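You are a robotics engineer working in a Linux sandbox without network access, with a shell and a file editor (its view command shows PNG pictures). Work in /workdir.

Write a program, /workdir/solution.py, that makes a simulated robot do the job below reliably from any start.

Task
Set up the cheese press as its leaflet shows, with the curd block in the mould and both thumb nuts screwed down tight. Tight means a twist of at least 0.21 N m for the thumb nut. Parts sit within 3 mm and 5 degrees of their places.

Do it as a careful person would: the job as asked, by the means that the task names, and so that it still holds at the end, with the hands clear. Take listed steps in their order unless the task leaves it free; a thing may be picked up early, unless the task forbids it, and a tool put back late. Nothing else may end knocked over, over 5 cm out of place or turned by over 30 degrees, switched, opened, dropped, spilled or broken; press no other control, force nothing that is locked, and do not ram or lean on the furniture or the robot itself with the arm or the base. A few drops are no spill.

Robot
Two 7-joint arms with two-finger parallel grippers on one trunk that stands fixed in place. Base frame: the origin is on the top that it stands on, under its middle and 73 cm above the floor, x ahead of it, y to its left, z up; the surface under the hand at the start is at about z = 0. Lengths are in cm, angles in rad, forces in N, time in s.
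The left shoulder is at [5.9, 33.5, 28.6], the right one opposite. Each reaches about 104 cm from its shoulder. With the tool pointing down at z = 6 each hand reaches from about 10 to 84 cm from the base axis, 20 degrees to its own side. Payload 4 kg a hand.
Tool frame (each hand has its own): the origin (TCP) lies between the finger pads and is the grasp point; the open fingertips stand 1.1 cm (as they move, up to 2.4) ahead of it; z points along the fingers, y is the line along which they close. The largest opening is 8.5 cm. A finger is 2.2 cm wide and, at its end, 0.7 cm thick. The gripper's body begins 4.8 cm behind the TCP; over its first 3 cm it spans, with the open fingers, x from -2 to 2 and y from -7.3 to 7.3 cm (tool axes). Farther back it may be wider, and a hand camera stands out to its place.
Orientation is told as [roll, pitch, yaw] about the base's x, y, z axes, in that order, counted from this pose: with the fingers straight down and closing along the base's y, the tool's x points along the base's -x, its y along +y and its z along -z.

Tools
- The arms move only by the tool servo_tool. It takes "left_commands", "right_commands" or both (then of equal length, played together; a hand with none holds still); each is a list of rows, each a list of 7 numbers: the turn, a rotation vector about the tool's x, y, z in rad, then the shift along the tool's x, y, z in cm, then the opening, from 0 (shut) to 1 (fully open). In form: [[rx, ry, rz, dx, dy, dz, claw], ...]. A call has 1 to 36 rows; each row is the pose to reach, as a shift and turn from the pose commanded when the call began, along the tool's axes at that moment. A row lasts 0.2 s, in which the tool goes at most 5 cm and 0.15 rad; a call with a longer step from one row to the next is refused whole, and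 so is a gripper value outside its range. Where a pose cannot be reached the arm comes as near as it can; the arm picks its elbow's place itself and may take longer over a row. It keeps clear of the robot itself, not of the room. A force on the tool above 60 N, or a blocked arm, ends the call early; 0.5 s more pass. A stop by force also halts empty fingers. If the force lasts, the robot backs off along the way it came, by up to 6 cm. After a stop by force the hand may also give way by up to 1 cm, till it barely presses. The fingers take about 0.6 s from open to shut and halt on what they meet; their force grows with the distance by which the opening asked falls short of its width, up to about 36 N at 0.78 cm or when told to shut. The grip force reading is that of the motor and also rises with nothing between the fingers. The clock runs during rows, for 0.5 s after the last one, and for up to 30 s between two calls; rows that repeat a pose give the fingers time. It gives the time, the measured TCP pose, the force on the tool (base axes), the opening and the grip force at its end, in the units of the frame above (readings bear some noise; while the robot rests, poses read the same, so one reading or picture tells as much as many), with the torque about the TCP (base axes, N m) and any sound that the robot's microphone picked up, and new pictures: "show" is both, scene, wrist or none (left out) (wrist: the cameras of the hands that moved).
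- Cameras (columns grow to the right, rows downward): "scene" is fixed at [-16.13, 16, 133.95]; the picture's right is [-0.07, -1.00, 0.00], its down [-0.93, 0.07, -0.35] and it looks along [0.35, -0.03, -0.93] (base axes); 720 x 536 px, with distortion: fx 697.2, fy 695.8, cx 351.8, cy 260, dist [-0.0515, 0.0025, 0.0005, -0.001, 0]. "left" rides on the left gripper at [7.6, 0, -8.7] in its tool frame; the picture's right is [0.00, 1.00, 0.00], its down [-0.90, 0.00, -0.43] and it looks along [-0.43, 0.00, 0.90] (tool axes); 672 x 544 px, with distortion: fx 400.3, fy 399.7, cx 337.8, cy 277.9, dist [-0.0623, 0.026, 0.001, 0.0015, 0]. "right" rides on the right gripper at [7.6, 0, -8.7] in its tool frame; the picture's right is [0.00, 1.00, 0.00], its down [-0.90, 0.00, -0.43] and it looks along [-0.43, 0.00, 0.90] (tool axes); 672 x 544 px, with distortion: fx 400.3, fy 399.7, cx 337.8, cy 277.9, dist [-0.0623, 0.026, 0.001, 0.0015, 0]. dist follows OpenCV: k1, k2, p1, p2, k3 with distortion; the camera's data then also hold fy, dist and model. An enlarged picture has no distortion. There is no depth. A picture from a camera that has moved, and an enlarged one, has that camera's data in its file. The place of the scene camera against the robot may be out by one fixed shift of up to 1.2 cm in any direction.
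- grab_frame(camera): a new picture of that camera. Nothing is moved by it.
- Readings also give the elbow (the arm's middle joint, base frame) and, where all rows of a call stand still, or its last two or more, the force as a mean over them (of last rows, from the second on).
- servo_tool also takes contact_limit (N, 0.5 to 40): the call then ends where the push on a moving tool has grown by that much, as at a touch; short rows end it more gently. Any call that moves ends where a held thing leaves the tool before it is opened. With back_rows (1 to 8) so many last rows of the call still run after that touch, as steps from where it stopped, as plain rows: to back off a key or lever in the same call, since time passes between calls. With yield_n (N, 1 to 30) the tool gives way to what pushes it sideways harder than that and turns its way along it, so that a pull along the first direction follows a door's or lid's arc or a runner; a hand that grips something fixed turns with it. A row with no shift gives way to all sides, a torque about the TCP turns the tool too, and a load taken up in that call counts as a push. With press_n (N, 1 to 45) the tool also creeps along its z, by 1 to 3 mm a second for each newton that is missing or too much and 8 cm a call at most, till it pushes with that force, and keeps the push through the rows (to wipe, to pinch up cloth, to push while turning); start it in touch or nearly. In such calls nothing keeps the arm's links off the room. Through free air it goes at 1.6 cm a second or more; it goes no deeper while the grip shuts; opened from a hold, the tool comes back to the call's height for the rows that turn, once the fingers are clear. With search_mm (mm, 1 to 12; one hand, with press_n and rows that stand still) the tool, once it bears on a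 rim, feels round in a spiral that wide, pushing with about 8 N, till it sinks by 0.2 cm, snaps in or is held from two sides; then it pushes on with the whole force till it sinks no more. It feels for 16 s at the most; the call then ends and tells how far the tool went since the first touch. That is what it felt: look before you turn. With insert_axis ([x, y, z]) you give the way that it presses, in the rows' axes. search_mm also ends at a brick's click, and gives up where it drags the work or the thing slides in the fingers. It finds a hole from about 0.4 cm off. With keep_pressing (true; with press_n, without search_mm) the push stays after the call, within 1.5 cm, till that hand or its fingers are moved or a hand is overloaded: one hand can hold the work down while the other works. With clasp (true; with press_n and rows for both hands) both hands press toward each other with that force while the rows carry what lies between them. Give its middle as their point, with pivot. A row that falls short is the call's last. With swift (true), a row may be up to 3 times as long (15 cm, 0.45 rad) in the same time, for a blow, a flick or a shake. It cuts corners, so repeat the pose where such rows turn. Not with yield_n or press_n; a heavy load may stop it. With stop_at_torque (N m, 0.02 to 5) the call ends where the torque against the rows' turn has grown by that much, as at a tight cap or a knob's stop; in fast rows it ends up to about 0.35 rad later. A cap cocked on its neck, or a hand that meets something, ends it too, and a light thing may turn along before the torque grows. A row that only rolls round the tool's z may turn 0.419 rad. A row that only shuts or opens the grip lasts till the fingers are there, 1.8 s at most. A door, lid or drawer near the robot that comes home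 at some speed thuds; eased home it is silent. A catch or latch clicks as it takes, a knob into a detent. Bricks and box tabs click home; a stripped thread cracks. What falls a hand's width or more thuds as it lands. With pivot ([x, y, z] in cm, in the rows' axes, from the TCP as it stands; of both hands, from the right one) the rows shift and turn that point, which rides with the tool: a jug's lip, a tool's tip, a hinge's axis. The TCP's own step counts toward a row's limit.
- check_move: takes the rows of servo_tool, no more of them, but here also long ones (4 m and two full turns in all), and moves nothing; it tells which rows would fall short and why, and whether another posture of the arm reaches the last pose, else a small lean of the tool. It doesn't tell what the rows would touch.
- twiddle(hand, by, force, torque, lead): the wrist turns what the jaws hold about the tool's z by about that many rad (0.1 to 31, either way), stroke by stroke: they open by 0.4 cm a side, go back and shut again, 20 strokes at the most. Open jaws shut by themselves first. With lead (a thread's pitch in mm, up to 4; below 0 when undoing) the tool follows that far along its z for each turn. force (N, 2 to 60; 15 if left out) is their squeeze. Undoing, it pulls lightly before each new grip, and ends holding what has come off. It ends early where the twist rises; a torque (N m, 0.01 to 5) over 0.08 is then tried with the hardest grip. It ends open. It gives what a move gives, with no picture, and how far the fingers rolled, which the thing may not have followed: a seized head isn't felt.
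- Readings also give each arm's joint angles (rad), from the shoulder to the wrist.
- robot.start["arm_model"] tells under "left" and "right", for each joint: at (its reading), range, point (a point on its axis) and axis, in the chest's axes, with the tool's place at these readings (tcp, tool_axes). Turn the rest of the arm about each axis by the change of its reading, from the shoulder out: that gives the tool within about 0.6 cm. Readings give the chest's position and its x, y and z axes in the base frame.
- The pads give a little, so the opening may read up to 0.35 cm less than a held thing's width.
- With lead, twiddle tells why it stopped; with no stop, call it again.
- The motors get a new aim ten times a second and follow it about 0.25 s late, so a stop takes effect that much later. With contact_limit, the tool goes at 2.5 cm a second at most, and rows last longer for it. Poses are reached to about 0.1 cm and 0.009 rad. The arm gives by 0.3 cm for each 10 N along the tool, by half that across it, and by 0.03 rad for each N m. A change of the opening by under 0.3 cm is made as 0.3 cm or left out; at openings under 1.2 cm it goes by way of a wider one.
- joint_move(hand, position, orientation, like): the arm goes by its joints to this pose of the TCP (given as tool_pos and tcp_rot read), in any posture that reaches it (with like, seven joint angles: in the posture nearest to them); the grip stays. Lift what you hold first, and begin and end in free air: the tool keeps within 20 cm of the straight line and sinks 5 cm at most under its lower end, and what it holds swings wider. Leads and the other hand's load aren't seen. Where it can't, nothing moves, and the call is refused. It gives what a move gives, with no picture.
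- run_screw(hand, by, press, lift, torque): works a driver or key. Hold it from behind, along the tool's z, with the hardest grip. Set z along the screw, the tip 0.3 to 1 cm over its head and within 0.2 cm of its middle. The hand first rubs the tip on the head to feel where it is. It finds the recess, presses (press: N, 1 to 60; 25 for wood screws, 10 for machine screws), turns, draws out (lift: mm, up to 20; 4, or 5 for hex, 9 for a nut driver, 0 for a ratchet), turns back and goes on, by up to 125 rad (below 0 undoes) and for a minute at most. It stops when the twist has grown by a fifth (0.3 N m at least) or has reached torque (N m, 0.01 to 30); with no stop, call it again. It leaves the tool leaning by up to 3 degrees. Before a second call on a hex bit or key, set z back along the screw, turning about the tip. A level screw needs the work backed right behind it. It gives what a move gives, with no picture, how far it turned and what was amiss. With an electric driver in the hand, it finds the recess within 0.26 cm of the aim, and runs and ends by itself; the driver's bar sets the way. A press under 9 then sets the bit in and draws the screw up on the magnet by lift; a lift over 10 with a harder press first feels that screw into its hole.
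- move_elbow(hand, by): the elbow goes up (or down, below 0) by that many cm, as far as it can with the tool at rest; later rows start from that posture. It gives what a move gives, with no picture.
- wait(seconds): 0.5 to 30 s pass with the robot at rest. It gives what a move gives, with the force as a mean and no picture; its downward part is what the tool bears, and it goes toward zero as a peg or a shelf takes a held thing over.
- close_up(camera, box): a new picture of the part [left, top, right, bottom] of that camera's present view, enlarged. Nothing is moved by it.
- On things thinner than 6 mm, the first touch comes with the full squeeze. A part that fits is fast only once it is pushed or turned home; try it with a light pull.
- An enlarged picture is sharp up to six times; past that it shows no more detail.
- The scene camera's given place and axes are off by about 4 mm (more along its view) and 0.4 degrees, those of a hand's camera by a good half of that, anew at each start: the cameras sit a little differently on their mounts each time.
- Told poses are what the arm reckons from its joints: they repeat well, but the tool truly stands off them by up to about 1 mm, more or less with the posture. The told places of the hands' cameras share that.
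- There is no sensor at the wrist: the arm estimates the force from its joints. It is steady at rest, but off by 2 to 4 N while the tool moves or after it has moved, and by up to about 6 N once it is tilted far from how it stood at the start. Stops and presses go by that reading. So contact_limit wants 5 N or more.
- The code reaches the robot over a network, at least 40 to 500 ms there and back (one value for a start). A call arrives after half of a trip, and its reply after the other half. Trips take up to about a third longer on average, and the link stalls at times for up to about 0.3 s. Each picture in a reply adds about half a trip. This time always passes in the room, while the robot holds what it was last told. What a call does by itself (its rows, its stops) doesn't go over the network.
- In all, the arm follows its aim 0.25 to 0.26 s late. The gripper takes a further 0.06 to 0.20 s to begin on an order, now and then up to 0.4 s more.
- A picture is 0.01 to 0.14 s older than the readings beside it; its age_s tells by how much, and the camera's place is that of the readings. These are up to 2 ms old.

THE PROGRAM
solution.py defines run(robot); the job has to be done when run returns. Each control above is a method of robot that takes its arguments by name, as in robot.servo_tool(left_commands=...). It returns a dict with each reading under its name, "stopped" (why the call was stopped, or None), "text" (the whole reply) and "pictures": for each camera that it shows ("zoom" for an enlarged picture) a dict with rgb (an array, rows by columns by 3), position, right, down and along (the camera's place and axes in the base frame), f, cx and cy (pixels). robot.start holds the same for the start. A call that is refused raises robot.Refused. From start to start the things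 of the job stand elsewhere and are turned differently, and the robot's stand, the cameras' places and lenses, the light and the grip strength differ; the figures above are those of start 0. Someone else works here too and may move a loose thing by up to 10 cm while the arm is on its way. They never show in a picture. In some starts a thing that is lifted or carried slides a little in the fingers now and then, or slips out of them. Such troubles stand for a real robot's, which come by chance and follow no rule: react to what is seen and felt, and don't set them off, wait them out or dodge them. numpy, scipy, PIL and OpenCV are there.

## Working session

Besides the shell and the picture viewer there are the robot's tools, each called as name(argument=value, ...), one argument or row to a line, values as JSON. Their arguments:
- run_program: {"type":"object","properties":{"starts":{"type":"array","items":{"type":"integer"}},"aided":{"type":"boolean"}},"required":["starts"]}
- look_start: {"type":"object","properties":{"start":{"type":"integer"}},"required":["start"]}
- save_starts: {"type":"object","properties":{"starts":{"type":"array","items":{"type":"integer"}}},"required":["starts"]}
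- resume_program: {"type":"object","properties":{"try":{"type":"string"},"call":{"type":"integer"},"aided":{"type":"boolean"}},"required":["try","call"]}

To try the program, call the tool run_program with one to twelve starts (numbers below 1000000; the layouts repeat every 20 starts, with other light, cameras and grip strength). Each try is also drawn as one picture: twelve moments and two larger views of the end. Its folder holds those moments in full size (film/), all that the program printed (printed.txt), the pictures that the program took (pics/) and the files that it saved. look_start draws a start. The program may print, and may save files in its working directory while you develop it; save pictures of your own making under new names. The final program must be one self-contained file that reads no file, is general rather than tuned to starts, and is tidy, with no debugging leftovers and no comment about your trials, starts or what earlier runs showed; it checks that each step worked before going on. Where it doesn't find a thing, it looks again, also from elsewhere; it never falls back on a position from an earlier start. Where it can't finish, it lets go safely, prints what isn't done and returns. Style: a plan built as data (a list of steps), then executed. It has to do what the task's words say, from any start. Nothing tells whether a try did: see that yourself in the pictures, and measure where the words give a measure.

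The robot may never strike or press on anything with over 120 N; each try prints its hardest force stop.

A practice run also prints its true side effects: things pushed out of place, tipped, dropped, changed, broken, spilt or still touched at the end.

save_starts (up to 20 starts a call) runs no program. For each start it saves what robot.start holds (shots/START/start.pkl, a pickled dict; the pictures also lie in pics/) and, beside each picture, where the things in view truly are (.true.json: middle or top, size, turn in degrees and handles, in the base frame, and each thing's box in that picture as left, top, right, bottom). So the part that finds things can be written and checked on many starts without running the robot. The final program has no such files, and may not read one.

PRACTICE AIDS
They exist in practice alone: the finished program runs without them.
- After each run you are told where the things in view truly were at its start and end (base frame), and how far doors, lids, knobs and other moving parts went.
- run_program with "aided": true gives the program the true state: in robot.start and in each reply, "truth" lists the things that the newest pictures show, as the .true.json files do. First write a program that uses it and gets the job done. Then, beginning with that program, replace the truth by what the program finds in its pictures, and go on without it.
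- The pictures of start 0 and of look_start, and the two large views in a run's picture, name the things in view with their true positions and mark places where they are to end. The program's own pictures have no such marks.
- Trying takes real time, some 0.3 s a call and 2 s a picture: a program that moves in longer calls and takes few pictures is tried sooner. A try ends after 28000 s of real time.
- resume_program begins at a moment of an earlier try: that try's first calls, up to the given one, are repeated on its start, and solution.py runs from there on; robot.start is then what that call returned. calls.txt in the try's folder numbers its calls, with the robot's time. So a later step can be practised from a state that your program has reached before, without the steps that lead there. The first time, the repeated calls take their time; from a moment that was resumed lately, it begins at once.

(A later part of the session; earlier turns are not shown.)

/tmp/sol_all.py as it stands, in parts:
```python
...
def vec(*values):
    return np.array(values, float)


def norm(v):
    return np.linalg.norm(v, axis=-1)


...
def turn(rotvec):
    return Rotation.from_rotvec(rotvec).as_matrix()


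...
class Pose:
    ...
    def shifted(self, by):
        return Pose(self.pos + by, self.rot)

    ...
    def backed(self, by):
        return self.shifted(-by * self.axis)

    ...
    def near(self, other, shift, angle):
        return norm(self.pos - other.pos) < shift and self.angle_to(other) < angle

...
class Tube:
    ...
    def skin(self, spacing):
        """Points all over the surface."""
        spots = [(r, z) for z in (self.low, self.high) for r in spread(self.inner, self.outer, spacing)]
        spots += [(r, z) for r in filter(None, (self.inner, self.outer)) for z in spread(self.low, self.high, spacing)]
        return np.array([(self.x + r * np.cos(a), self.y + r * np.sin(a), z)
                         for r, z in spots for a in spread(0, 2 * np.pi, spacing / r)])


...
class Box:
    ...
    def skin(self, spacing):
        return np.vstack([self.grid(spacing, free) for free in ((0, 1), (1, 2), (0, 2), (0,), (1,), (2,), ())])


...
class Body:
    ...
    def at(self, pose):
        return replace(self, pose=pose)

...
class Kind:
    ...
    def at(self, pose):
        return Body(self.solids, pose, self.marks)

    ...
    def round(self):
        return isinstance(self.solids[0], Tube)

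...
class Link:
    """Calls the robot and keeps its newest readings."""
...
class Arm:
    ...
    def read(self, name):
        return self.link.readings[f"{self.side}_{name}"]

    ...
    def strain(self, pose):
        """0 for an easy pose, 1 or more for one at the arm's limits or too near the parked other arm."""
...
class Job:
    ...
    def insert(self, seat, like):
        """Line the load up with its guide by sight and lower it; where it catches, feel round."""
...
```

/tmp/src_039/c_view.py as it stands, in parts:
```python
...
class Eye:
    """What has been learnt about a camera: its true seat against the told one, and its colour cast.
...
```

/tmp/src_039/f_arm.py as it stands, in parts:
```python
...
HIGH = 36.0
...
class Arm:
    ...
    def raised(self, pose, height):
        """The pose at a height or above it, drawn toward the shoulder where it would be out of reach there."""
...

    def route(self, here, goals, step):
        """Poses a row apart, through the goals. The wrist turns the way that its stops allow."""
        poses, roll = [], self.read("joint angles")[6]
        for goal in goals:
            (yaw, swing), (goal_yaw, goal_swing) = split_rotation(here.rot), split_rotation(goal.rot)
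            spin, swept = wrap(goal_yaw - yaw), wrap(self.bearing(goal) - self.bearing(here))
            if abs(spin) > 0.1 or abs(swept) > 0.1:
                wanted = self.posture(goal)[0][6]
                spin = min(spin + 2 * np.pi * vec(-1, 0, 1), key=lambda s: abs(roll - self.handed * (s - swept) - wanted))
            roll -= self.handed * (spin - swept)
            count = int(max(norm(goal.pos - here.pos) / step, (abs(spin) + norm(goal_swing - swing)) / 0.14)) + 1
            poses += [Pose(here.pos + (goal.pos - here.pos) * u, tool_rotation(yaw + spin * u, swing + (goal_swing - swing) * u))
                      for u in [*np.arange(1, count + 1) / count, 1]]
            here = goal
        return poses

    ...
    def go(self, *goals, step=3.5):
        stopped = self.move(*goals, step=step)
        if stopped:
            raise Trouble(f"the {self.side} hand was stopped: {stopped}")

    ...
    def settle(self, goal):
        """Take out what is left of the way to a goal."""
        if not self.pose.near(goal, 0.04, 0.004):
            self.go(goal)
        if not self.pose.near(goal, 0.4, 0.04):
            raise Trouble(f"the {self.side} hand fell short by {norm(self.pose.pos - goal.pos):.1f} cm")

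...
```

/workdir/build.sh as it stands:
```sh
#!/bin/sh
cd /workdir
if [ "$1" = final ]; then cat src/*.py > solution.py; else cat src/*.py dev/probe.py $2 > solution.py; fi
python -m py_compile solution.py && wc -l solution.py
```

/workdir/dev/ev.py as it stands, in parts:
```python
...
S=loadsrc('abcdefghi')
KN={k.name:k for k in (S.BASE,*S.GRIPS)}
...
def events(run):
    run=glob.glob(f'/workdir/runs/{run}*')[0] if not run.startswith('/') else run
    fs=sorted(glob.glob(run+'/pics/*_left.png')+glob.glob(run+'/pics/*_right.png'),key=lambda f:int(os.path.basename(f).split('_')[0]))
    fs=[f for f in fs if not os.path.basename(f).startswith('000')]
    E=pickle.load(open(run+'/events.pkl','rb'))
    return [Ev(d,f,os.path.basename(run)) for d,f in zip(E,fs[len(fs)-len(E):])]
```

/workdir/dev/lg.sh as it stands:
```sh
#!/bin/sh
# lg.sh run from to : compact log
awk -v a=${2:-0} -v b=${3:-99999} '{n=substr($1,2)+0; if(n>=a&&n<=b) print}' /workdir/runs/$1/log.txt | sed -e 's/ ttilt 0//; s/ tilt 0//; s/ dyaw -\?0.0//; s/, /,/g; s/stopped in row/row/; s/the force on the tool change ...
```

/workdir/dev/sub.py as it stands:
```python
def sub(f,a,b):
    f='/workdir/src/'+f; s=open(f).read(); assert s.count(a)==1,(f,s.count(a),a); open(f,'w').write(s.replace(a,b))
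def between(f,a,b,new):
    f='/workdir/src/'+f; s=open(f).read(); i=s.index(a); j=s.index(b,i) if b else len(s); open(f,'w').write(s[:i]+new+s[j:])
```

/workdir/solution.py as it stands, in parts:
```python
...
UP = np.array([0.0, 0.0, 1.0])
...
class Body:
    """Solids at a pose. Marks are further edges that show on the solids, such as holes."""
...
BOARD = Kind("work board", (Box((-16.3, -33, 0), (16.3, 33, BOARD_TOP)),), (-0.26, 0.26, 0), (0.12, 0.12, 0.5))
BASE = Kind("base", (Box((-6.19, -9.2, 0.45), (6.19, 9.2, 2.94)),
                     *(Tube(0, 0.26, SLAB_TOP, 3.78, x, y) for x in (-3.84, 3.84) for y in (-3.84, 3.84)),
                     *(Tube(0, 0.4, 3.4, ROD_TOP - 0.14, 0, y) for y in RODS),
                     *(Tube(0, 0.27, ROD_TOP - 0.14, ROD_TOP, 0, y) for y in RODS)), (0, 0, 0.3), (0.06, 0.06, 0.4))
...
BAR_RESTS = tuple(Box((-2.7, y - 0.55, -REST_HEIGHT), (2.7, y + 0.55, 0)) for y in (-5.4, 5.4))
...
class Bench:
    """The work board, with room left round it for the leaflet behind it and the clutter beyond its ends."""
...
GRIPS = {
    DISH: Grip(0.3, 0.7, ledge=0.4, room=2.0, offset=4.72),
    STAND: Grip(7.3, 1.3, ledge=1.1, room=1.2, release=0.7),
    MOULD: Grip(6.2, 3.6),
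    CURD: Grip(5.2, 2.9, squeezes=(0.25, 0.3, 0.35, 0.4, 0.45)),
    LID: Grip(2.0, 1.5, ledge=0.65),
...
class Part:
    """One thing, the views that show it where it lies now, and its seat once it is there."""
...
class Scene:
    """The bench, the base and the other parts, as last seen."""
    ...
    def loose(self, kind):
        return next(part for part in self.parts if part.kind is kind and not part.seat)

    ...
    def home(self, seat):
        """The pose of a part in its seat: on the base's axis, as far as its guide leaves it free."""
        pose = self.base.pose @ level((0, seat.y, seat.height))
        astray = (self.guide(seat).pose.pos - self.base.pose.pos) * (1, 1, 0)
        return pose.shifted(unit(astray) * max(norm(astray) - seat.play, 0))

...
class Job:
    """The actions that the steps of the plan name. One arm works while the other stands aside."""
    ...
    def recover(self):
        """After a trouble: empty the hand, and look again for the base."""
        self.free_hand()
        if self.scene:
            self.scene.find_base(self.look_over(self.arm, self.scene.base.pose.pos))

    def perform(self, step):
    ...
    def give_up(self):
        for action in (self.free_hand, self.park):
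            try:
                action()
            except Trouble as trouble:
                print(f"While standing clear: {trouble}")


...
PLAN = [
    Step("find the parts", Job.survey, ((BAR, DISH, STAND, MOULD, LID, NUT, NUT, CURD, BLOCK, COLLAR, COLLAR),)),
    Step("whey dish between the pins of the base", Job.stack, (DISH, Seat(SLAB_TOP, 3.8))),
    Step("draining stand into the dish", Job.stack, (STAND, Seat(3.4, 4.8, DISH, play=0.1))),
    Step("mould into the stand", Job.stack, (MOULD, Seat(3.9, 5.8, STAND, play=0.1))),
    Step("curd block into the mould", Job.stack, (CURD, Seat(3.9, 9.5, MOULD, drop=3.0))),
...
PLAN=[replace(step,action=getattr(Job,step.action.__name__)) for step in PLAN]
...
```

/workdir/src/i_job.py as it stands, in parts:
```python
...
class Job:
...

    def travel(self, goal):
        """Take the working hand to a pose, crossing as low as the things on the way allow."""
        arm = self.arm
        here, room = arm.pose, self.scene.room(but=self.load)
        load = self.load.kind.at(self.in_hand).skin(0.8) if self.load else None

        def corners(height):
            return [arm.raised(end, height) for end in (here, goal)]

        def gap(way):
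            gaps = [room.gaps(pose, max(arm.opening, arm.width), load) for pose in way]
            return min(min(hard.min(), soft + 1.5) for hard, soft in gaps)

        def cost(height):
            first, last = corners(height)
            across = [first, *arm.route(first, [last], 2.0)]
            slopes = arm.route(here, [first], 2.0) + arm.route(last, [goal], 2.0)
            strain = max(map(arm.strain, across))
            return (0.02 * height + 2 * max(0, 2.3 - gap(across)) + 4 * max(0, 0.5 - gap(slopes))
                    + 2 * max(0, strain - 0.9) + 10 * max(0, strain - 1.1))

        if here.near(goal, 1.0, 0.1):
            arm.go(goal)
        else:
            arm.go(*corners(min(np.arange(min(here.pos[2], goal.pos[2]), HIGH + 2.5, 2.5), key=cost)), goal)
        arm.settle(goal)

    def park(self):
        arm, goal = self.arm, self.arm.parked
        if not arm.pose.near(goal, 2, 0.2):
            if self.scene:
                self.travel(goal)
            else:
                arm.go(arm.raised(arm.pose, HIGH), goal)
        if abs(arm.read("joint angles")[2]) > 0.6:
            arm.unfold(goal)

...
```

```bash
cd /workdir && cat dev/ev.py; cat > /tmp/t_post.py <<'E'
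import sys; sys.path.insert(0,'/workdir/dev')
from ev import *
import re
st=pickle.load(open('/workdir/shots/19/start.pkl','rb'))
class R: start=st; Refused=Exception
L=S.Link(R); arms={s:S.Arm(L,s) for s in S.PARKED}
def clear(arm,pose):
    w=(pose.pos-arm.HAND*pose.axis)[:2]; s=arm.shoulder[:2]
    pts=s+np.linspace(0,1,40)[:,None]*(w-s)
    return S.norm(pts).min(), S.norm(w+np.linspace(0,1,20)[:,None]*(pose.pos[:2]-w)).min()
out=[]
for d in sorted(glob.glob('/workdir/runs/0[2-4]*_start*')):
    try: E=pickle.load(open(d+'/events.pkl','rb'))
    except Exception: continue
    j3={int(m[1]):float(m[2]) for m in re.finditer(r'\[(\d+) t\d+\]  take True .* j3 (\S+)',open(d+'/log.txt').read())}
    for e in E:
        if e['by']=='take':
            k=[c for c in j3 if 1<=c-e['call']<=3]
            if k:
                pose=S.Pose(*e['tool']); a=arms[e['side']]
                out.append((*clear(a,pose),j3[k[0]],e['side'],pose.pos.round(0),d[-11:],a.strain(pose)))
out.sort(key=lambda o:min(o[:2]))
for o in out[:28]: print('%.1f %.1f j3 %.2f'%o[:3],*o[3:6],'%.2f'%o[6])
E
python /tmp/t_post.py
```

```text
import sys; sys.path.insert(0,'/workdir/dev')
from common import *
S=loadsrc('abcdefghi')
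KN={k.name:k for k in (S.BASE,*S.GRIPS)}
TN={'whey dish':'whey dish','draining stand':'draining stand','mould':'cheese mould','curd block':'curd block','lid':'mould lid','pressing block':'pressing block','cross bar':'cross bar','collar':'spacer collar','thumb nut':'thumb nut','base':'cheese press base'}
class Ev:
    def __init__(s,d,f,run):
        s.__dict__.update(d); s.file=f; s.run=run; P=lambda t:S.Pose(*t)
        s.tool=P(d['tool']); s.parts=[S.Part(KN[n],P(p),[],seat or None) for n,p,seat in d['parts']]
        s.scene=S.Scene(S.Bench(S.BOARD.at(P(d['board']))),s.parts[0].pose); s.scene.parts=s.parts; s.scene.base=s.parts[0]
        if s.load is not None: s.load=s.parts[s.load]; s.in_hand=P(s.in_hand); s.load.pose=s.tool@s.in_hand
        s._v=None
    @property
    def view(s):
        if s._v is None: s._v=S.View(pic(s.file),S.Eye(S.Pose(*s.seat),s.cast,getattr(s,"offset",(0,0,0))),[S.Body(S.finger_solids(s.w),s.tool)])
        return s._v
    def true(s,kind,near):
        T=[t for t in s.truth if t['name']==TN[kind.name] and 'tilt' in t]
        return min(T,key=lambda t:S.norm(near-t['centre'])) if T else None
def events(run):
    run=glob.glob(f'/workdir/runs/{run}*')[0] if not run.startswith('/') else run
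    fs=sorted(glob.glob(run+'/pics/*_left.png')+glob.glob(run+'/pics/*_right.png'),key=lambda f:int(os.path.basename(f).split('_')[0]))
    fs=[f for f in fs if not os.path.basename(f).startswith('000')]
    E=pickle.load(open(run+'/events.pkl','rb'))
    return [Ev(d,f,os.path.basename(run)) for d,f in zip(E,fs[len(fs)-len(E):])]
4.6 16.5 j3 -0.71 left [20. -9.  4.] 038_start17 0.62
7.1 10.7 j3 -0.52 left [25. -8.  4.] 039_start55 0.56
7.4 11.2 j3 -0.61 left [26. -8.  4.] 039_start55 0.51
9.6 16.2 j3 0.56 left [ 29. -12.   4.] 026_start11 0.65
9.9 21.2 j3 -0.49 left [ 36. -10.   4.] 039_start55 0.70
9.9 18.1 j3 -2.48 left [ 12. -14.   3.] 040_start65 0.19
9.9 23.8 j3 -0.64 left [ 13. -20.   3.] 020_start19 1.17
10.1 16.2 j3 -0.83 left [ 12. -11.   3.] /028_start5 0.11
10.1 16.0 j3 -0.88 left [ 12. -11.   3.] 040_start65 0.15
10.2 18.7 j3 -0.90 left [ 12. -14.   3.] 040_start65 0.26
23.0 10.5 j3 -0.72 right [10. -4.  3.] 038_start14 0.26
10.7 17.1 j3 -0.78 left [ 12. -12.   3.] 040_start64 0.05
10.7 17.2 j3 -0.90 left [ 13. -12.   3.] /028_start4 0.06
18.8 10.8 j3 -0.61 right [10.  3.  3.] 039_start51 0.00
10.9 17.2 j3 -0.57 left [ 13. -12.   3.] /029_start4 0.08
10.9 24.1 j3 -0.36 right [38. 26.  4.] 023_start19 0.86
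11.0 17.1 j3 -2.42 left [ 13. -11.   3.] 038_start14 0.10
19.1 11.0 j3 -0.43 right [11.  3.  3.] 026_start11 0.00
11.1 22.0 j3 -2.45 left [ 14. -17.   3.] /028_start4 0.67
11.5 22.5 j3 -0.52 left [ 14. -17.   3.] /029_start4 0.68
11.9 14.9 j3 -0.87 left [13. -7.  3.] /026_start3 0.46
12.1 23.1 j3 -0.66 left [ 16. -17.   3.] 020_start19 0.74
12.3 19.6 j3 -0.77 left [ 15. -13.   3.] /029_start2 0.29
12.3 19.6 j3 -0.54 left [ 15. -13.   3.] /028_start2 0.29
12.3 15.1 j3 -0.77 left [14. -6.  3.] 028_start15 0.46
12.4 15.1 j3 -0.80 left [14. -6.  3.] 039_start55 0.46
12.4 15.1 j3 -0.78 left [14. -6.  3.] 040_start55 0.50
12.5 15.2 j3 -0.91 right [14.  6.  3.] 039_start63 0.46
```

```bash
cd /workdir && cat > /tmp/fk.py <<'E'
import sys; sys.path.insert(0,'/workdir/dev')
from ev import *
st=pickle.load(open('/workdir/shots/19/start.pkl','rb'))
def fk(side,q):
    m=st['arm_model'][side]; P=np.array(m['point'],float); A=np.array(m['axis'],float); tcp=np.array(m['tcp'],float); T=np.array(m['tool_axes'],float)
    for i in range(7):
        Rm=S.turn(A[i]*(q[i]-m['at'][i]))
        P[i+1:]=(P[i+1:]-P[i])@Rm.T+P[i]; A[i+1:]=A[i+1:]@Rm.T; tcp=(tcp-P[i])@Rm.T+P[i]; T=T@Rm.T
    c=np.array(st['chest position']); return P+c,tcp+c,T
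if __name__=='__main__':
  for q in ([-0.335,-0.579,-1.742,2.278,-0.367,0.456,1.503],[1.101,0.55,-1.047,2.142,1.012,1.204,-0.518]):
    P,t,T=fk('left',q); print(P.round(1).tolist(),t.round(1),T.round(2).tolist())
E
python /tmp/fk.py; dev/lg.sh 040_start65 385 460 200 | grep -v "on press\|BASE\|found again"; ls runs/040_start65/film
```

```text
[[6.0, 33.0, 15.7], [5.8, 33.5, 28.6], [-5.3, 30.3, 46.2], [-16.7, 26.5, 63.4], [-7.2, 13.3, 50.3], [-2.1, 6.7, 43.8], [4.7, 2.3, 29.1]] [10.5 -1.4 16.7] [[-0.86, -0.44, -0.27], [-0.31, 0.86, -0.4], [0.41, -0.26, -0.87]]
[[6.0, 33.0, 15.7], [6.5, 33.2, 28.6], [12.0, 23.7, 46.5], [16.5, 14.2, 64.7], [3.2, 6.2, 50.8], [-3.3, 2.0, 43.6], [4.2, 0.6, 28.7]] [10.7 -0.6 16.1] [[-0.57, -0.8, -0.21], [-0.69, 0.6, -0.41], [0.45, -0.08, -0.89]]
[400 t1176]   follow True thumb nut at [10.9,-18.2,0.7] tilt 180 err [0.02,0.05,-0.06] ttilt 180 0.70/120/0.01 0.70/120/0.01 +44
[400 t1176] CHOOSE thumb nut left cost 11.3 yaw -167>0 lean 36>54 to [20.8,-9.0,2.6] RELAY
[405 t1216]   follow True thumb nut at [10.9,-18.2,0.7] tilt 180 err [0.02,0.06,-0.06] ttilt 180 0.77/114/0.09 0.75/335/0.09 +5
[405 t1216]   follow True thumb nut at [14.4,-21.0,1.1] tilt 13 err [0.22,0.0,0.23] ttilt 13 0.48/88/0.27 0.48/88/0.27 +51
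[411 t1231]  take True w 3.12 23.6 0.47/89/0.27 +1 j3 -0.761
[414 t1240]   load thumb nut at [20.0,-9.1,5.6] tilt 90 err [-0.06,-0.05,0.06] ttilt 91 0.64/132/0.02 0.69/132/0.37 0.24/131/0.05
[417 t1247]   lower left -0.01 F [-5.7,-3.2,-2.8]
[419 t1250] CHOOSE thumb nut left cost 3.0 yaw -180>-120 lean 36>54 to [35.4,1.7,18.1] direct
[424 t1278]   REACH ["left hand out of reach,approached as far as the arm can: row 21 (row 21: the arm would meet the robot's body; short by 1.5 cm and 0.035 rad)"] [1.134,0.628,-0.918,2.098,1.063,1.2
[424 t1278] TROUBLE in take the left hand was stopped: a pose on the way is out of its reach 
[425 t1279]   REACH ["left hand out of reach,approached as far as the arm can: row 1 (row 1: the arm would meet the robot's body; short by 0.8 cm and 0.0 rad)"] [1.133,0.625,-0.92,2.1,1.063,1.248,-2.8
[425 t1279]  hand freed
[449 t1342]   follow True thumb nut at [20.1,-9.0,2.6] tilt 90 err [0.03,0.02,-0.01] ttilt 90 0.61/248/0.12 0.61/248/0.12 +64
[449 t1342] CHOOSE thumb nut left cost 3.2 yaw 0>45 lean 36>54 to [35.4,1.7,18.1] direct
[454 t1377]   REACH ["left hand out of reach,approached as far as the arm can: row 1 (row 1: the arm would meet the robot's body; short by 0.7 cm and 0.052 rad)"] [1.117,0.653,-0.948,2.098,1.082,1.276
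[454 t1377] TROUBLE in take the left hand was stopped: a pose on the way is out of its reach 
[455 t1380]   REACH ["left hand out of reach,approached as far as the arm can: row 3 (row 3: the arm would meet the robot's body; short by 0.8 cm and 0.0 rad)"] [0.962,1.122,-1.588,2.073,1.248,1.922,-
[455 t1380]  hand freed
00_0s.png
01_57s.png
02_86s.png
03_177s.png
04_230s.png
05_331s.png
06_418s.png
07_584s.png
08_733s.png
09_1032s.png
10_1239s.png
11_1397s.png
```

```bash
cd /workdir && cat > /tmp/e.py <<'E'
import sys; sys.path.insert(0,'/workdir/dev')
from sub import *
between('i_job.py','    def travel(self, goal):','    def park(self):','''    def travel(self, goal):
        """Take the working hand to a pose, crossing as low as the things on the way allow, if need be round the trunk."""
        arm = self.arm
        here, room = arm.pose, self.scene.room(but=self.load)
        load = self.load.kind.at(self.in_hand).skin(0.8) if self.load else None

        def gap(way):
            gaps = [room.gaps(pose, max(arm.opening, arm.width), load) for pose in way]
            return min(min(hard.min(), soft + 1.5) for hard, soft in gaps)

        def cost(corners):
            first, last = corners[0], corners[-1]
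            across = [first, *arm.route(first, corners[1:], 2.0)]
            slopes = arm.route(here, [first], 2.0) + arm.route(last, [goal], 2.0)
            strain = max(map(arm.strain, across))
            return (0.01 * (first.pos[2] + last.pos[2]) + 0.2 * len(corners) + 2 * max(0, 2.3 - gap(across))
                    + 4 * max(0, 0.5 - gap(slopes)) + 2 * max(0, strain - 0.9) + 10 * max(0, strain - 1.1))

        ways = [[arm.raised(here, height), arm.raised(goal, height)]
                for height in np.arange(min(here.pos[2], goal.pos[2]), HIGH + 2.5, 2.5)]
        if any(arm.off_trunk(end) is not end for end in (here, goal)):
            ways += [[first, arm.off_trunk(first), arm.off_trunk(last), last] for first, last in ways]
        arm.go(*([] if here.near(goal, 1.0, 0.1) else min(ways, key=cost)), goal)
        arm.settle(goal)

''')
sub('f_arm.py','''    def route(self''','''    def off_trunk(self, pose):
        """The pose, moved ahead as far as it takes for the hand and the wrist to pass in front of the trunk."""
        lacking = 15 - min(pose.pos[0], pose.backed(self.HAND).pos[0])
        return pose.shifted(vec(lacking, 0, 0)) if lacking > 0 else pose

    def route(self''')
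E
python /tmp/e.py; cat dev/sub.py; ./build.sh; sed -n 325,336p runs/040_start65/calls.txt
```

```text
def sub(f,a,b):
    f='/workdir/src/'+f; s=open(f).read(); assert s.count(a)==1,(f,s.count(a),a); open(f,'w').write(s.replace(a,b))
def between(f,a,b,new):
    f='/workdir/src/'+f; s=open(f).read(); i=s.index(a); j=s.index(b,i) if b else len(s); open(f,'w').write(s[:i]+new+s[j:])
1677 solution.py
325 891.8 s servo_tool
326 892.9 s servo_tool
327 893.0 s grab_frame
328 897.6 s servo_tool
329 898.7 s servo_tool
330 898.9 s grab_frame
331 925.6 s servo_tool
332 926.7 s servo_tool
333 932.0 s joint_move
334 941.5 s servo_tool
335 942.6 s servo_tool
336 943.5 s servo_tool
```

```bash
cd /workdir && ls dev; head -40 dev/resume*.py 2>/dev/null
```

```text
a.png
b.png
colstat.py
common.py
data.py
dims.py
dims2.py
dims3.py
ev.py
lg.sh
lib0.py
m0.npy
m0.png
m1.png
m2.png
m3.png
m4.png
mont.py
probe.py
rep.py
shot.py
show_survey.py
sub.py
sv.py
t_bias.py
t_bias2.py
t_bias3.py
t_find1.py
t_find2.py
t_flip.py
t_flip2.py
t_hand.py
t_mc.py
t_nuts.py
t_plan.py
t_rod.py
t_show.py
t_slid.py
t_slid2.py
t_stack.py
t_survey.py
t_tint.py
t_tip.py
t_why.py
truth.py
```

```bash
cd /workdir && sed -n 1,75p src/c_view.py; cat > dev/mkresume.py <<'E'
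"""mkresume.py RUN CALL : builds solution.py that carries on from the state at the last look up to that call"""
import sys,pickle,base64,os
run,call=sys.argv[1],int(sys.argv[2])
E=[e for e in pickle.load(open(f'/workdir/runs/{run}/events.pkl','rb')) if e['call']<=call]
e=dict(E[-1]); e['truth']=None
e['eyes']={x['side']:(x['seat'],x['cast'],x['offset']) for x in E}
e['bar']=[p for p in E[0]['parts'] if p[0]=='cross bar'][0][1]
st=pickle.load(open('/workdir/shots/19/start.pkl','rb')); e['model']={k:st[k] for k in ('arm_model','chest position')}
open('/tmp/resume.py','w').write(f'''
import pickle,base64
_e=pickle.loads(base64.b64decode({base64.b64encode(pickle.dumps(e))!r}))
def run(robot):
    for k,v in _e['model'].items(): robot.start.setdefault(k,v)
    job=Job(robot); KN={{k.name:k for k in (BASE,*GRIPS)}}
    for a in job.arms:
        s,c,o=_e['eyes'][a.side]; a.eye=Eye(Pose(*s),c,o)
        if a.side==_e['side']: job.arm=a
    sc=job.scene=Scene(Bench(BOARD.at(Pose(*_e['board']))),Pose(*_e['parts'][0][1]))
    parts=[(Part(KN[n],Pose(*p)),s) for n,p,s in _e['parts'][1:]]
    sc.parts+=[p for p,s in parts]; sc.rests=[Body(BAR_RESTS,Pose(*_e['bar']))]
    todo=[]
    for step in PLAN[1:]:
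        if step.action is Job.stack:
            k,seat=step.arguments; c=[p for p,s in parts if s and p.kind is k and not p.seat and norm(p.pose.pos-sc.home(seat).pos)<3]
            if c: c[0].seat=seat; continue
        todo.append(step)
    job.recover()
    job.part=sc.loose(todo[0].arguments[0]) if todo[0].action is Job.stack else None
    for step in todo[:{int(sys.argv[3]) if len(sys.argv)>3 else 99}]:
        try: job.perform(step)
        except Trouble as t: print('GAVE UP',t); return job.give_up()
    print('resumed part done')
''')
os.system('/workdir/build.sh dev /tmp/resume.py')
E
python dev/mkresume.py 040_start65 330 2
```

```text
# --------------------------------------------------------------------------------------- vision

HUE_GAIN = 1.5


@dataclass(eq=False)
class Eye:
    """What has been learnt about a camera: its true seat against the told one, and its colour cast.

    offset is how far its told places lie off those that the told poses of its hand imply.
    """
    seat: Pose = level((0, 0, 0))
    cast: tuple = (0, 0, 0)
    offset: tuple = (0, 0, 0)
    samples: list = field(default_factory=lambda: [np.c_[np.zeros((3, 3)), np.diag((0.2, 0.2, 5)), np.zeros(3)]])

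    def compare(self, tool, place):
        """Tell the camera's mount, which turns with the hand, from the offset, which does not."""
        self.samples.append(np.c_[tool.rot, np.eye(3), place - tool.pos])
        rows = np.vstack(self.samples)
        self.offset = np.linalg.lstsq(rows[:, :6], rows[:, 6], rcond=None)[0][3:]


class View:
    """A picture with its camera, and the bodies that stand in its way."""

    def __init__(self, picture, eye, screens):
        self.image = cv2.GaussianBlur(np.asarray(picture["rgb"], np.float32), (0, 0), 0.8)
        axes = np.array([picture[name] for name in ("right", "down", "along")], float).T
        self.told = Pose(vec(*picture["position"]), Rotation.from_matrix(axes).as_matrix())
        self.focal = vec(picture["f"], picture.get("fy", picture["f"]))
        self.middle = vec(picture["cx"], picture["cy"])
        self.lens = vec(*picture.get("dist", (0, 0, 0, 0, 0)))
        self.eye, self.screens = eye, screens

    @property
    def mount(self):
        return Pose(self.told.pos - self.eye.offset, self.told.rot)

    @property
    def camera(self):
        return self.mount @ self.eye.seat

    def project(self, points, camera=None):
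        local = (camera or self.camera).into(points)
        x, y = np.clip(local[..., :2] / np.maximum(local[..., 2:], 1e-3), -1.5, 1.5).T
        k1, k2, p1, p2, k3 = self.lens
        r2 = x * x + y * y
        gain = 1 + r2 * (k1 + r2 * (k2 + r2 * k3))
        bent = np.array([x * gain + 2 * p1 * x * y + p2 * (r2 + 2 * x * x),
                         y * gain + 2 * p2 * x * y + p1 * (r2 + 2 * y * y)]).T
        return bent * self.focal + self.middle

    def scale(self, point):
        """Pixels per cm at a point."""
        return self.focal[0] / max(self.camera.into(point)[2], 1.0)

    def sees(self, points, others=()):
        pixels = self.project(points)
        seen = np.all((pixels > 4) & (pixels < vec(*self.image.shape[1::-1]) - 5), -1)
        for body in [*self.screens, *others]:
            if seen.any():
                seen[seen] = ~body.hides(points[seen], self.camera.pos, 0.08)
        return seen

    def colours(self, pixels):
        if not pixels.size:
            return np.zeros((*pixels.shape[:-1], 3))
        maps = np.asarray(pixels, np.float32).reshape(len(pixels), -1, 2)
        return cv2.remap(self.image, maps, None, cv2.INTER_LINEAR,
                         borderMode=cv2.BORDER_REPLICATE).reshape(*pixels.shape[:-1], 3)

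    def tints(self, points):
        """The colour at points, as logarithms of red to green, blue to green and brightness."""Traceback (most recent call last):
  File "/workdir/dev/mkresume.py", line 7, in <module>
    e['bar']=[p for p in E[0]['parts'] if p[0]=='cross bar'][0][1]
             ~~~~~~~~~~~~~~~~~~~~~~~~~~~~~~~~~~~~~~~~~~~~~~~^^^
IndexError: list index out of range
```

```bash
cd /workdir && sed -i "s/^e\['bar'\]=.*/e['bar']=[p for x in E for p in x['parts'] if p[0]=='cross bar'][0][1]/" dev/mkresume.py && python dev/mkresume.py 040_start65 330 2
```

```text
1701 solution.py
```

resume_program(
  try="runs/040_start65",
  call=330,
  aided=true,
)

```text
start 65: the program ran to its end; ended at 1516 s after 255 calls; force stops 0; side effects: none; picture: runs/041_start65/film.png
truly, at the start (base frame, cm): whey dish middle [39.5, 29.0, 1.9], turned -90.0 degrees; draining stand middle [21.9, 31.0, 2.2], turned -90.0 degrees; cheese mould middle [40.5, -6.5, 3.8], turned -90.0 degrees; curd block middle [36.2, -17.6, 3.0], turned 123.0 degrees; mould lid middle [31.5, -6.5, 2.4], turned -90.0 degrees; pressing block middle [52.6, -15.6, 1.9], turned 95.0 degrees; cross bar middle [20.5, 9.0, 3.0], turned -90.0 degrees; spacer collar middle [22.6, -6.1, 1.6], turned 162.0 degrees; spacer collar middle [24.5, -11.5, 1.6], turned -90.0 degrees; thumb nut middle [11.8, -11.3, 0.8], turned 7.0 degrees; thumb nut middle [14.2, -21.1, 0.9], turned -6.0 degrees; lid middle [61.5, -33.0, 16.7], turned -90.0 degrees; cheese press leaflet middle [59.5, 9.0, 13.3], turned -90.0 degrees; glass storage jar middle [61.5, -33.0, 8.2], turned -90.0 degrees; lid middle [61.5, -48.0, 16.7], turned -90.0 degrees; cheese press base middle [35.5, 9.0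, 10.3], turned -90.0 degrees
truly, at the end (base frame, cm): whey dish middle [35.6, 9.0, 4.9], turned -89.0 degrees; draining stand middle [35.6, 9.1, 5.6], turned -120.0 degrees; cheese mould middle [35.5, 9.0, 7.7], turned -96.0 degrees; mould lid middle [35.5, 9.0, 10.3], turned -60.0 degrees; pressing block middle [35.5, 9.0, 12.5], turned 102.0 degrees; cross bar middle [35.5, 9.0, 15.3], turned -90.0 degrees; spacer collar middle [35.5, 1.8, 16.7], turned 147.0 degrees; spacer collar middle [35.5, 16.2, 16.7], turned 11.0 degrees; thumb nut middle [35.5, 1.8, 18.8], turned -132.0 degrees; thumb nut middle [35.5, 16.2, 18.8], turned -60.0 degrees; cheese press base middle [35.5, 9.0, 10.3], turned -90.0 degrees; cheese press leaflet middle [59.5, 9.0, 13.3], turned -90.0 degrees; blue work board middle [32.0, 9.0, 1.1], turned -90.0 degrees; red napkin middle [31.5, 59.8, 1.7], its own corners [[29.4, 70.2, 0.1], [22.1, 58.6, 0.5], [30.6, 45.4, 2.6], [41.7, 65.4, 0.1]], 35% lying open; lid middle [61.5, 51.0, 16.7], turned -90.0 degrees; lid middle [61.5, 66.0, 16.7], turned -90.0 degrees
thumb nut onto a rod: the right hand was stopped: stopped in row 5 (right hand): the held thing left the tool; the commanded pose is now the measured one
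thumb nut onto a rod: the thumb nut does not go in
resumed part done
```

```bash
cd /workdir && dev/lg.sh 041_start65 0 999 200 | grep -v "on press\|BASE\|found again"
```

```text
[1 t901]  hand freed
[22 t960]   follow True thumb nut at [10.9,-18.2,0.7] tilt 180 err [0.01,0.07,-0.06] ttilt 180 0.05/136/0.17 0.05(0.03)/136/0.17 +32
[22 t960] CHOOSE thumb nut left cost 10.0 yaw -24>0 lean 36>54 to [20.8,-9.0,2.6] RELAY
[29 t1013]   follow True thumb nut at [10.9,-18.2,0.7] tilt 180 err [-0.02,0.09,-0.06] ttilt 180 0.63/114/0.14 0.63/114/0.14 +35
[35 t1025]  take True w 3.21 24.1 0.79/61/0.26 +1 j3 -0.709
[38 t1033]   load thumb nut at [20.0,-9.0,5.6] tilt 90 err [-0.06,-0.02,0.11] ttilt 90 0.69/141/0.04 0.71/141/0.38 0.29/138/0.05
[41 t1039]   lower left 0.09 F [-3.9,-3.1,-2.4]
[43 t1043] CHOOSE thumb nut left cost 2.9 yaw -180>-120 lean 36>54 to [35.4,1.8,18.1] direct
[49 t1072]   follow True thumb nut at [19.9,-9.0,2.6] tilt 90 err [-0.06,0.05,-0.01] ttilt 90 0.85/84/0.10 0.85/84/0.00 +21
[55 t1082]  take True w 3.12 23.9 0.70/73/0.21 +1 j3 -0.257
[58 t1093]   load thumb nut at [35.3,1.8,24.3] err [0.05,0.1,0.03] 0.66/108/0.02 0.20/115/0.09 0.18/118/0.05
[58 t1093]   base  [0.06,0.08,-7.83] dyaw -0.2 0.80 0.75/54/0.01
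[61 t1102]   lower left 0.03 F [-4.7,-3.3,-3.2]
[64 t1106]   base  [-0.0,-0.09,-7.83] dyaw -0.2 0.77 0.00/0/0.00
[64 t1106]   seated True thumb nut at [35.5,1.9,18.8] err [0.02,0.06,-0.01] 0.81/79/0.16
[64 t1106]  confirm thumb nut at [35.5,1.9,18.8] err [0.02,0.06,-0.01] off [0.05,0.15,-0.0]
[64 t1106] CHOOSE thumb nut right cost 5.2 yaw 178>120 lean 42>54 to [35.5,16.1,18.1] direct
[69 t1119]   follow True thumb nut at [14.6,-21.1,1.0] tilt 31 err [0.44,-0.08,0.07] ttilt 13 0.57/84/0.08 0.57/84/0.08 +51
[69 t1119]  take False w 4.92 0.0  j3 -0.449
[69 t1119] CHOOSE thumb nut right cost 4.1 yaw -178>135 lean 23>54 to [35.5,16.1,18.1] direct
[72 t1126]   follow True thumb nut at [14.3,-21.0,0.8] tilt 12 err [0.06,-0.05,-0.07] ttilt 13 0.32/85/0.11 0.32/85/0.11 +76
[72 t1126]  take False w 4.92 0.2  j3 -0.503
[72 t1126] CHOOSE thumb nut right cost 4.1 yaw -166>135 lean 24>36 to [35.5,16.1,18.1] direct
[75 t1134]   follow True thumb nut at [14.2,-21.1,0.8] tilt 12 err [0.03,-0.09,-0.06] ttilt 13 0.84/74/0.05 0.80/230/0.01 +25
[81 t1145]   STOP servo_tool row 5 (right hand): the held thing left the tool; the commanded pose is now the F [0.0,0.9,-0.9]
[81 t1145] TROUBLE in take the right hand was stopped: row 5 (right hand): the held thing left the tool; the commanded pose is now the measured one 0.75/127/0.08
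[83 t1148]  hand freed
[100 t1188]   follow True thumb nut at [14.5,-21.0,0.9] tilt 14 err [0.13,-0.04,-0.03] ttilt 14 0.53/148/0.13 0.53/148/0.13 +77
[100 t1188] CHOOSE thumb nut right cost 4.5 yaw 177>135 lean 40>54 to [35.6,16.2,18.1] direct
[103 t1203]   follow True thumb nut at [14.5,-21.0,0.9] tilt 13 err [0.12,-0.02,0.02] ttilt 14 0.77/84/0.12 0.74/223/0.08 +25
[109 t1215]  take True w 3.21 24.1 0.73/141/0.20 j3 0.082
[112 t1222]   load thumb nut at [35.6,16.2,24.3] err [0.19,-0.17,-0.1] ttilt 2 0.57/115/0.06 0.25/116/0.17 0.24/128/0.18
[112 t1222]   base  [0.12,-0.02,-7.83] dyaw 0.1 0.85 0.78/55/0.01
[115 t1229]   STOP servo_tool row 15 (right hand): F [-0.7,-0.9,5.8]
[116 t1231]   STOP servo_tool row 6 (right hand): F [-0.7,-0.8,6.0]
[116 t1231]   lower left 1.42 F [-0.7,-0.8,6.0]
[120 t1235]   load thumb nut at [35.7,16.1,24.4] err [0.28,-0.15,-0.03] ttilt 2 0.53/114/0.05 0.22/118/0.16 0.24/130/0.17
[120 t1235]   base  [0.06,0.04,-7.83] dyaw 0.1 0.83 0.73/55/0.02
[123 t1243]   STOP servo_tool row 16 (right hand): F [-0.3,-0.3,5.4]
[124 t1245]   STOP servo_tool row 6 (right hand): F [-0.2,-0.3,5.8]
[124 t1245]   lower left 1.43 F [-0.2,-0.3,5.8]
[127 t1248]   load thumb nut at [35.5,16.2,24.4] err [0.25,-0.16,-0.03] ttilt 1 0.60/114/0.06 0.21/118/0.17 0.21/129/0.14
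[127 t1248]   base  [0.05,0.03,-7.83] dyaw 0.1 0.77 0.74/55/0.01
[130 t1256]   STOP servo_tool row 16 (right hand): F [0.2,-0.6,2.2]
[131 t1258]   STOP servo_tool row 10 (right hand): F [0.2,-1.4,3.6]
[131 t1258]   lower left 0.79 F [0.2,-1.4,3.6]
[135 t1264]   load thumb nut at [35.5,16.3,24.3] err [0.24,-0.21,-0.08] ttilt 2 0.58/114/0.06 0.24/116/0.17 0.29/129/0.18
[135 t1264]   base  [0.08,0.01,-7.83] dyaw 0.1 0.80 0.72/55/0.01
[138 t1271]   STOP servo_tool row 16 (right hand): F [-0.1,0.3,4.9]
[139 t1272]   STOP servo_tool row 6 (right hand): F [-0.2,0.4,5.3]
[139 t1272]   lower left 1.41 F [-0.2,0.4,5.3]
[143 t1277]   load thumb nut at [35.5,16.3,24.4] err [0.21,-0.13,-0.02] ttilt 2 0.66/114/0.05 0.23/118/0.17 0.20/129/0.08
[143 t1277]   base  [0.12,-0.0,-7.83] dyaw 0.1 0.80 0.77/55/0.02
[146 t1285]   STOP servo_tool row 17 (right hand): F [-0.5,-1.2,4.2]
[147 t1286]   STOP servo_tool row 6 (right hand): F [-0.8,-0.4,4.4]
[147 t1286]   lower left 1.39 F [-0.8,-0.4,4.4]
[151 t1291]   load thumb nut at [35.6,16.2,24.3] err [0.19,-0.06,0.02] ttilt 1 0.87/108/0.02 0.20/116/0.14 0.27/128/0.20
[151 t1291]   base  [0.07,0.05,-7.83] dyaw 0.1 0.81 0.76/55/0.01
[154 t1298]   STOP servo_tool row 15 (right hand): F [-1.0,-0.9,5.4]
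[155 t1300]   STOP servo_tool row 5 (right hand): F [-0.9,-0.7,5.4]
[155 t1300]   lower left 1.45 F [-0.9,-0.7,5.4]
[159 t1305]   load thumb nut at [35.5,16.3,24.3] err [0.15,-0.1,0.04] ttilt 1 0.89/110/0.02 0.22/116/0.11 0.21/129/0.07
[159 t1305]   base  [0.09,-0.01,-7.83] dyaw 0.1 0.82 0.71/55/0.00
[162 t1312]   STOP servo_tool row 15 (right hand): F [0.1,-0.3,4.9]
[163 t1314]   STOP servo_tool row 6 (right hand): F [0.2,-0.1,4.9]
[163 t1314]   lower left 1.47 F [0.2,-0.1,4.9]
[170 t1337]  hand freed
[188 t1378]   follow True thumb nut at [14.5,-21.0,0.8] tilt 13 err [0.07,0.07,-0.07] ttilt 14 0.69/177/0.10 0.69/177/0.10 +94
[188 t1378] CHOOSE thumb nut right cost 5.0 yaw -173>135 lean 42>54 to [35.6,16.2,18.1] direct
[191 t1397]   follow True thumb nut at [14.5,-21.0,0.9] tilt 13 err [0.08,0.07,-0.02] ttilt 14 0.79/85/0.11 0.71/262/0.08 +25
[193 t1406]   STOP servo_tool row 12 (right hand): F [-0.8,1.3,3.0]
[198 t1411]  take True w 3.09 23.9 0.71/140/0.15 j3 0.827
[201 t1418]   load thumb nut at [35.6,16.2,24.3] err [0.4,-0.41,-0.06] ttilt 5 0.44/108/0.04 0.36/112/0.41 0.17/129/0.08
[201 t1418]   base  [0.12,-0.03,-7.83] dyaw 0.1 0.83 0.74/55/0.02
[204 t1425]   STOP servo_tool row 15 (right hand): F [0.6,0.6,4.0]
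[205 t1427]   STOP servo_tool row 6 (right hand): F [0.5,0.7,4.4]
[205 t1427]   lower left 1.48 F [0.5,0.7,4.4]
[209 t1432]   load thumb nut at [35.6,16.2,24.3] err [0.4,-0.32,-0.07] ttilt 5 0.42/108/0.04 0.35/108/0.44 0.16/129/0.05
[209 t1432]   base  [0.05,0.01,-7.83] dyaw 0.1 0.83 0.75/56/0.05
[212 t1439]   STOP servo_tool row 15 (right hand): F [-0.7,1.2,6.3]
[213 t1441]   STOP servo_tool row 6 (right hand): F [-0.8,1.4,6.4]
[213 t1441]   lower left 1.46 F [-0.8,1.4,6.4]
[217 t1446]   load thumb nut at [35.6,16.2,24.3] err [0.36,-0.4,-0.07] ttilt 5 0.46/108/0.03 0.31/112/0.38 0.19/129/0.07
[217 t1446]   base  [0.11,-0.01,-7.83] dyaw 0.1 0.81 0.72/55/0.00
[220 t1453]   STOP servo_tool row 17 (right hand): F [0.0,1.4,4.8]
[221 t1455]   STOP servo_tool row 6 (right hand): F [-0.3,1.5,5.0]
[221 t1455]   lower left 1.45 F [-0.3,1.5,5.0]
[225 t1460]   load thumb nut at [35.6,16.3,24.3] err [0.43,-0.33,-0.08] ttilt 5 0.41/108/0.03 0.35/112/0.42 0.17/132/0.08
[225 t1460]   base  [0.08,-0.0,-7.83] dyaw 0.1 0.81 0.72/55/0.01
[228 t1467]   STOP servo_tool row 15 (right hand): F [-0.3,0.3,4.3]
[229 t1469]   STOP servo_tool row 6 (right hand): F [-0.4,0.2,4.6]
[229 t1469]   lower left 1.47 F [-0.4,0.2,4.6]
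[233 t1474]   load thumb nut at [35.6,16.2,24.4] err [0.42,-0.32,-0.06] ttilt 5 0.41/108/0.04 0.35/110/0.42 0.19/129/0.06
[233 t1474]   base  [0.06,0.01,-7.83] dyaw 0.1 0.79 0.76/55/0.01
[236 t1481]   STOP servo_tool row 16 (right hand): F [-0.3,0.2,4.2]
[237 t1482]   STOP servo_tool row 5 (right hand): F [-0.3,0.3,4.4]
[237 t1482]   lower left 1.44 F [-0.3,0.3,4.4]
[240 t1486]   load thumb nut at [35.6,16.2,24.3] err [0.37,-0.31,-0.07] ttilt 5 0.38/111/0.03 0.32/111/0.43 0.19/127/0.05
[240 t1486]   base  [0.06,0.0,-7.83] dyaw 0.1 0.80 0.75/55/0.03
[243 t1493]   STOP servo_tool row 16 (right hand): F [-0.3,0.0,5.0]
[244 t1495]   STOP servo_tool row 6 (right hand): F [-0.3,0.2,5.0]
[244 t1495]   lower left 1.47 F [-0.3,0.2,5.0]
[248 t1500]   load thumb nut at [35.6,16.2,24.3] err [0.38,-0.36,-0.06] ttilt 5 0.40/111/0.03 0.31/113/0.41 0.16/129/0.08
[248 t1500]   base  [0.08,-0.0,-7.83] dyaw 0.1 0.81 0.75/55/0.01
[251 t1508]   STOP servo_tool row 17 (right hand): F [0.4,-1.1,1.9]
[252 t1511]   lower left 0.28 F [1.1,-3.4,4.3]
[255 t1515]   base  [0.08,-0.01,-7.83] dyaw 0.1 0.89 0.88/16/0.09
[255 t1515]   seated True thumb nut at [35.6,16.2,18.8] err [0.08,-0.04,-0.01] 0.92/79/0.04
[255 t1515]  confirm thumb nut at [35.6,16.2,18.8] err [0.08,-0.04,-0.01] off [0.02,-0.03,-0.0]
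```

```bash
cd /workdir && sed -n 75,200p src/c_view.py; cat dev/t_hand.py
```

```text
        """The colour at points, as logarithms of red to green, blue to green and brightness."""
        red, green, blue = np.log((self.colours(self.project(points)) + 8) / 128).T
        return np.array([red - green, blue - green, (red + green + blue) / 3]).T - self.eye.cast


@dataclass
class Edges:
    """Points of a body's outline, and where a view shows an edge near each of them."""
    view: View
    points: np.ndarray
    found: np.ndarray
    normals: np.ndarray
    weights: np.ndarray

    def misfit(self, pose, camera=None):
        """In pixels, with the body at that pose."""
        return ((self.view.project(pose.out(self.points), camera) - self.found) * self.normals).sum(1)


def find_edges(view, body, reach, others=()):
    """Search across the body's outline for the likeliest edge within reach (pixels)."""
    spacing = float(np.clip(5 / view.scale(body.pose.pos), 0.1, 0.6))
    points, tangents = body.outline(view.camera.pos, spacing)
    seen = view.sees(points, others)
    points, tangents = points[seen], tangents[seen]
    if not len(points):
        return Edges(view, points, points[:, :2], points[:, :2], points[:, 0])
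    pixels = view.project(points)
    along = unit(view.project(points + 0.01 * tangents) - pixels)
    normals = along[:, ::-1] * (1, -1)
    steps = np.arange(-np.ceil(reach) - 2, np.ceil(reach) + 3)
    line = pixels[:, None] + steps[:, None] * normals[:, None]
    profile = np.mean([view.colours(line + k * along[:, None]) for k in (-1.5, 0, 1.5)], 0)
    change = profile[:, 2:] - profile[:, :-2]
    slope = norm(change + HUE_GAIN * (change - change.mean(2, keepdims=True)))
    before, peak, after = slope[:, :-2], slope[:, 1:-1], slope[:, 2:]
    strength = np.tanh(np.maximum(peak - 1.5, 0) / (0.12 * profile.mean((1, 2))[:, None] + 8))
    merit = strength * (peak >= before) * (peak >= after) * np.exp(-0.7 * (steps[2:-2] / reach) ** 2)
    best = np.arange(len(points)), merit.argmax(1)
    shift = 0.5 * (after - before)[best] / np.maximum((2 * peak - before - after)[best], 1e-6)
    found = pixels + (steps[2:-2][best[1]] + np.clip(shift, -0.5, 0.5))[:, None] * normals
    return Edges(view, body.pose.into(points), found, normals, strength[best] * (merit[best] > 0))


def robust_step(misfit, weights, width, prior, pull):
    """The change of the unknowns that best removes misfit(change), outliers aside.

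    prior is the leeway of each unknown, and pull the change that the prior asks for.
    """
    now = misfit(0 * prior)
    slopes = np.array([(misfit(1e-4 * row) - now) / 1e-4 for row in np.eye(len(prior))]).T
    step = 0 * prior
    for _ in range(5):
        trust = 0.25 * weights / (1 + ((now + slopes @ step) / width) ** 2) ** 2
        step = np.linalg.solve(slopes.T @ (slopes * trust[:, None]) + np.diag(prior ** -2.0),
                               pull / prior ** 2 - slopes.T @ (trust * now))
    return step


@dataclass
class Sighting:
    """A fitted body, the share of its outline that was borne out, and the size of that outline."""
    body: Body = None
    score: float = 0.0
    extent: int = 0

    @property
    def evidence(self):
        return (self.score - 0.25) * self.extent


def fit(body, views, others, leeway, reach, frame=None):
    """Move the body until its outline lies on the edges in the views.

    leeway tells how far it may shift along and turn about the frame's axes, reach how far off it may be at first.
    """
    frame = frame or Pose(body.pose.pos)
    moved, leeway, carried = np.zeros(6), vec(*leeway), frame.inverse() @ body.pose

    def placed(change):
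        return frame @ Pose(change[:3], turn(change[3:])) @ carried

    for share in (1, 0.7, 0.45, 0.3, 0.2, 0.1, 0.1):
        reaches = [max(2.0, share * reach * view.scale(body.pose.pos)) for view in views]
        edges = [find_edges(view, body, px, others) for view, px in zip(views, reaches)]
        if sum(len(e.weights) for e in edges) < 12:
            return Sighting(body)
        weights = np.concatenate([e.weights for e in edges])
        widths = np.concatenate([np.full(len(e.weights), 0.6 * px) for e, px in zip(edges, reaches)])

        def misfit(change):
            pose = placed(moved + change)
            return np.concatenate([e.misfit(pose) for e in edges])

        moved = moved + robust_step(misfit, weights, widths, leeway, -moved)
        body = body.at(placed(moved))
    near = np.concatenate([np.abs(e.misfit(body.pose)) < max(1.0, 0.04 * e.view.scale(body.pose.pos)) for e in edges])
    return Sighting(body, np.mean(near * np.minimum(2 * weights, 1)), len(near))


def calibrate(body, views, eye):
    """Find both a level body and the true seat of a camera, from several of its views. Gives the body."""
    leeway, moved = vec(2, 2, 0.1, 1e-4, 1e-4, 0.2, 0.25, 0.25, 0.25, 0.005, 0.005, 0.005), np.zeros(12)
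    for reach in (0.8, 0.6, 0.4, 0.3, 0.2, 0.1, 0.08, 0.08):
        reaches = [max(2.0, reach * view.scale(body.pose.pos)) for view in views]
        edges = [find_edges(view, body, px) for view, px in zip(views, reaches)]

        def misfit(change):
            return np.concatenate([e.misfit(body.pose.nudged(change[:6]), e.view.mount @ eye.seat.nudged(change[6:]))
                                   for e in edges])

        widths = np.concatenate([np.full(len(e.weights), 0.6 * px) for e, px in zip(edges, reaches)])
        step = robust_step(misfit, 0.3 * np.concatenate([e.weights for e in edges]), widths, leeway, -moved)
        moved, body, eye.seat = moved + step, body.at(body.pose.nudged(step[:6])), eye.seat.nudged(step[6:])
    return body
import sys; sys.path.insert(0,'/workdir/dev')
from ev import *
from collections import defaultdict
f=lambda v:'(%+.0f,%+.0f)'%tuple(np.round(v[:2]*100)+0)
R=defaultdict(list); G=defaultdict(list)
for run in sorted(r for a in sys.argv[1:] for r in glob.glob(f'/workdir/runs/{a}*')):
    E=events(run)
    for p,e in zip(E,E[1:]):
        tb=e.true(S.BASE,e.tool.pos)
        if not tb: continue
        be=e.scene.base.pose.pos-tb['centre']
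        if e.by=='confirm' and p.load:
            k=p.load.kind; tt=p.true(k,p.load.middle)
            if not tt or S.norm(be[:2])>0.3: continue
            H=S.turn(S.UP*np.arctan2(-p.tool.rot[0,1],p.tool.rot[1,1]))
            side=np.sign(((p.load.middle-p.tool.pos)@H)[1]) if k is S.DISH else 1
            R[k.name].append((p.load.middle-tt['centre']-be)@H*(1,side,1))
            g={S.STAND:S.DISH,S.MOULD:S.STAND,S.LID:S.MOULD,S.BLOCK:S.LID,S.CURD:S.MOULD}.get(k)
            if g:
                q=[q for q in e.parts if q.kind is g][0]; tg=p.true(g,q.middle)
                if tg: G[k.name].append((q.middle-tg['centre']-be)@H)
for n,D in (('in hand',R),('guide',G)):
  for k,v in D.items(): v=np.array(v); print(n,k[:8],len(v),'mean',f(v.mean(0)),'sd',f(v.std(0)),' '.join(f(x) for x in v[:14]))
```

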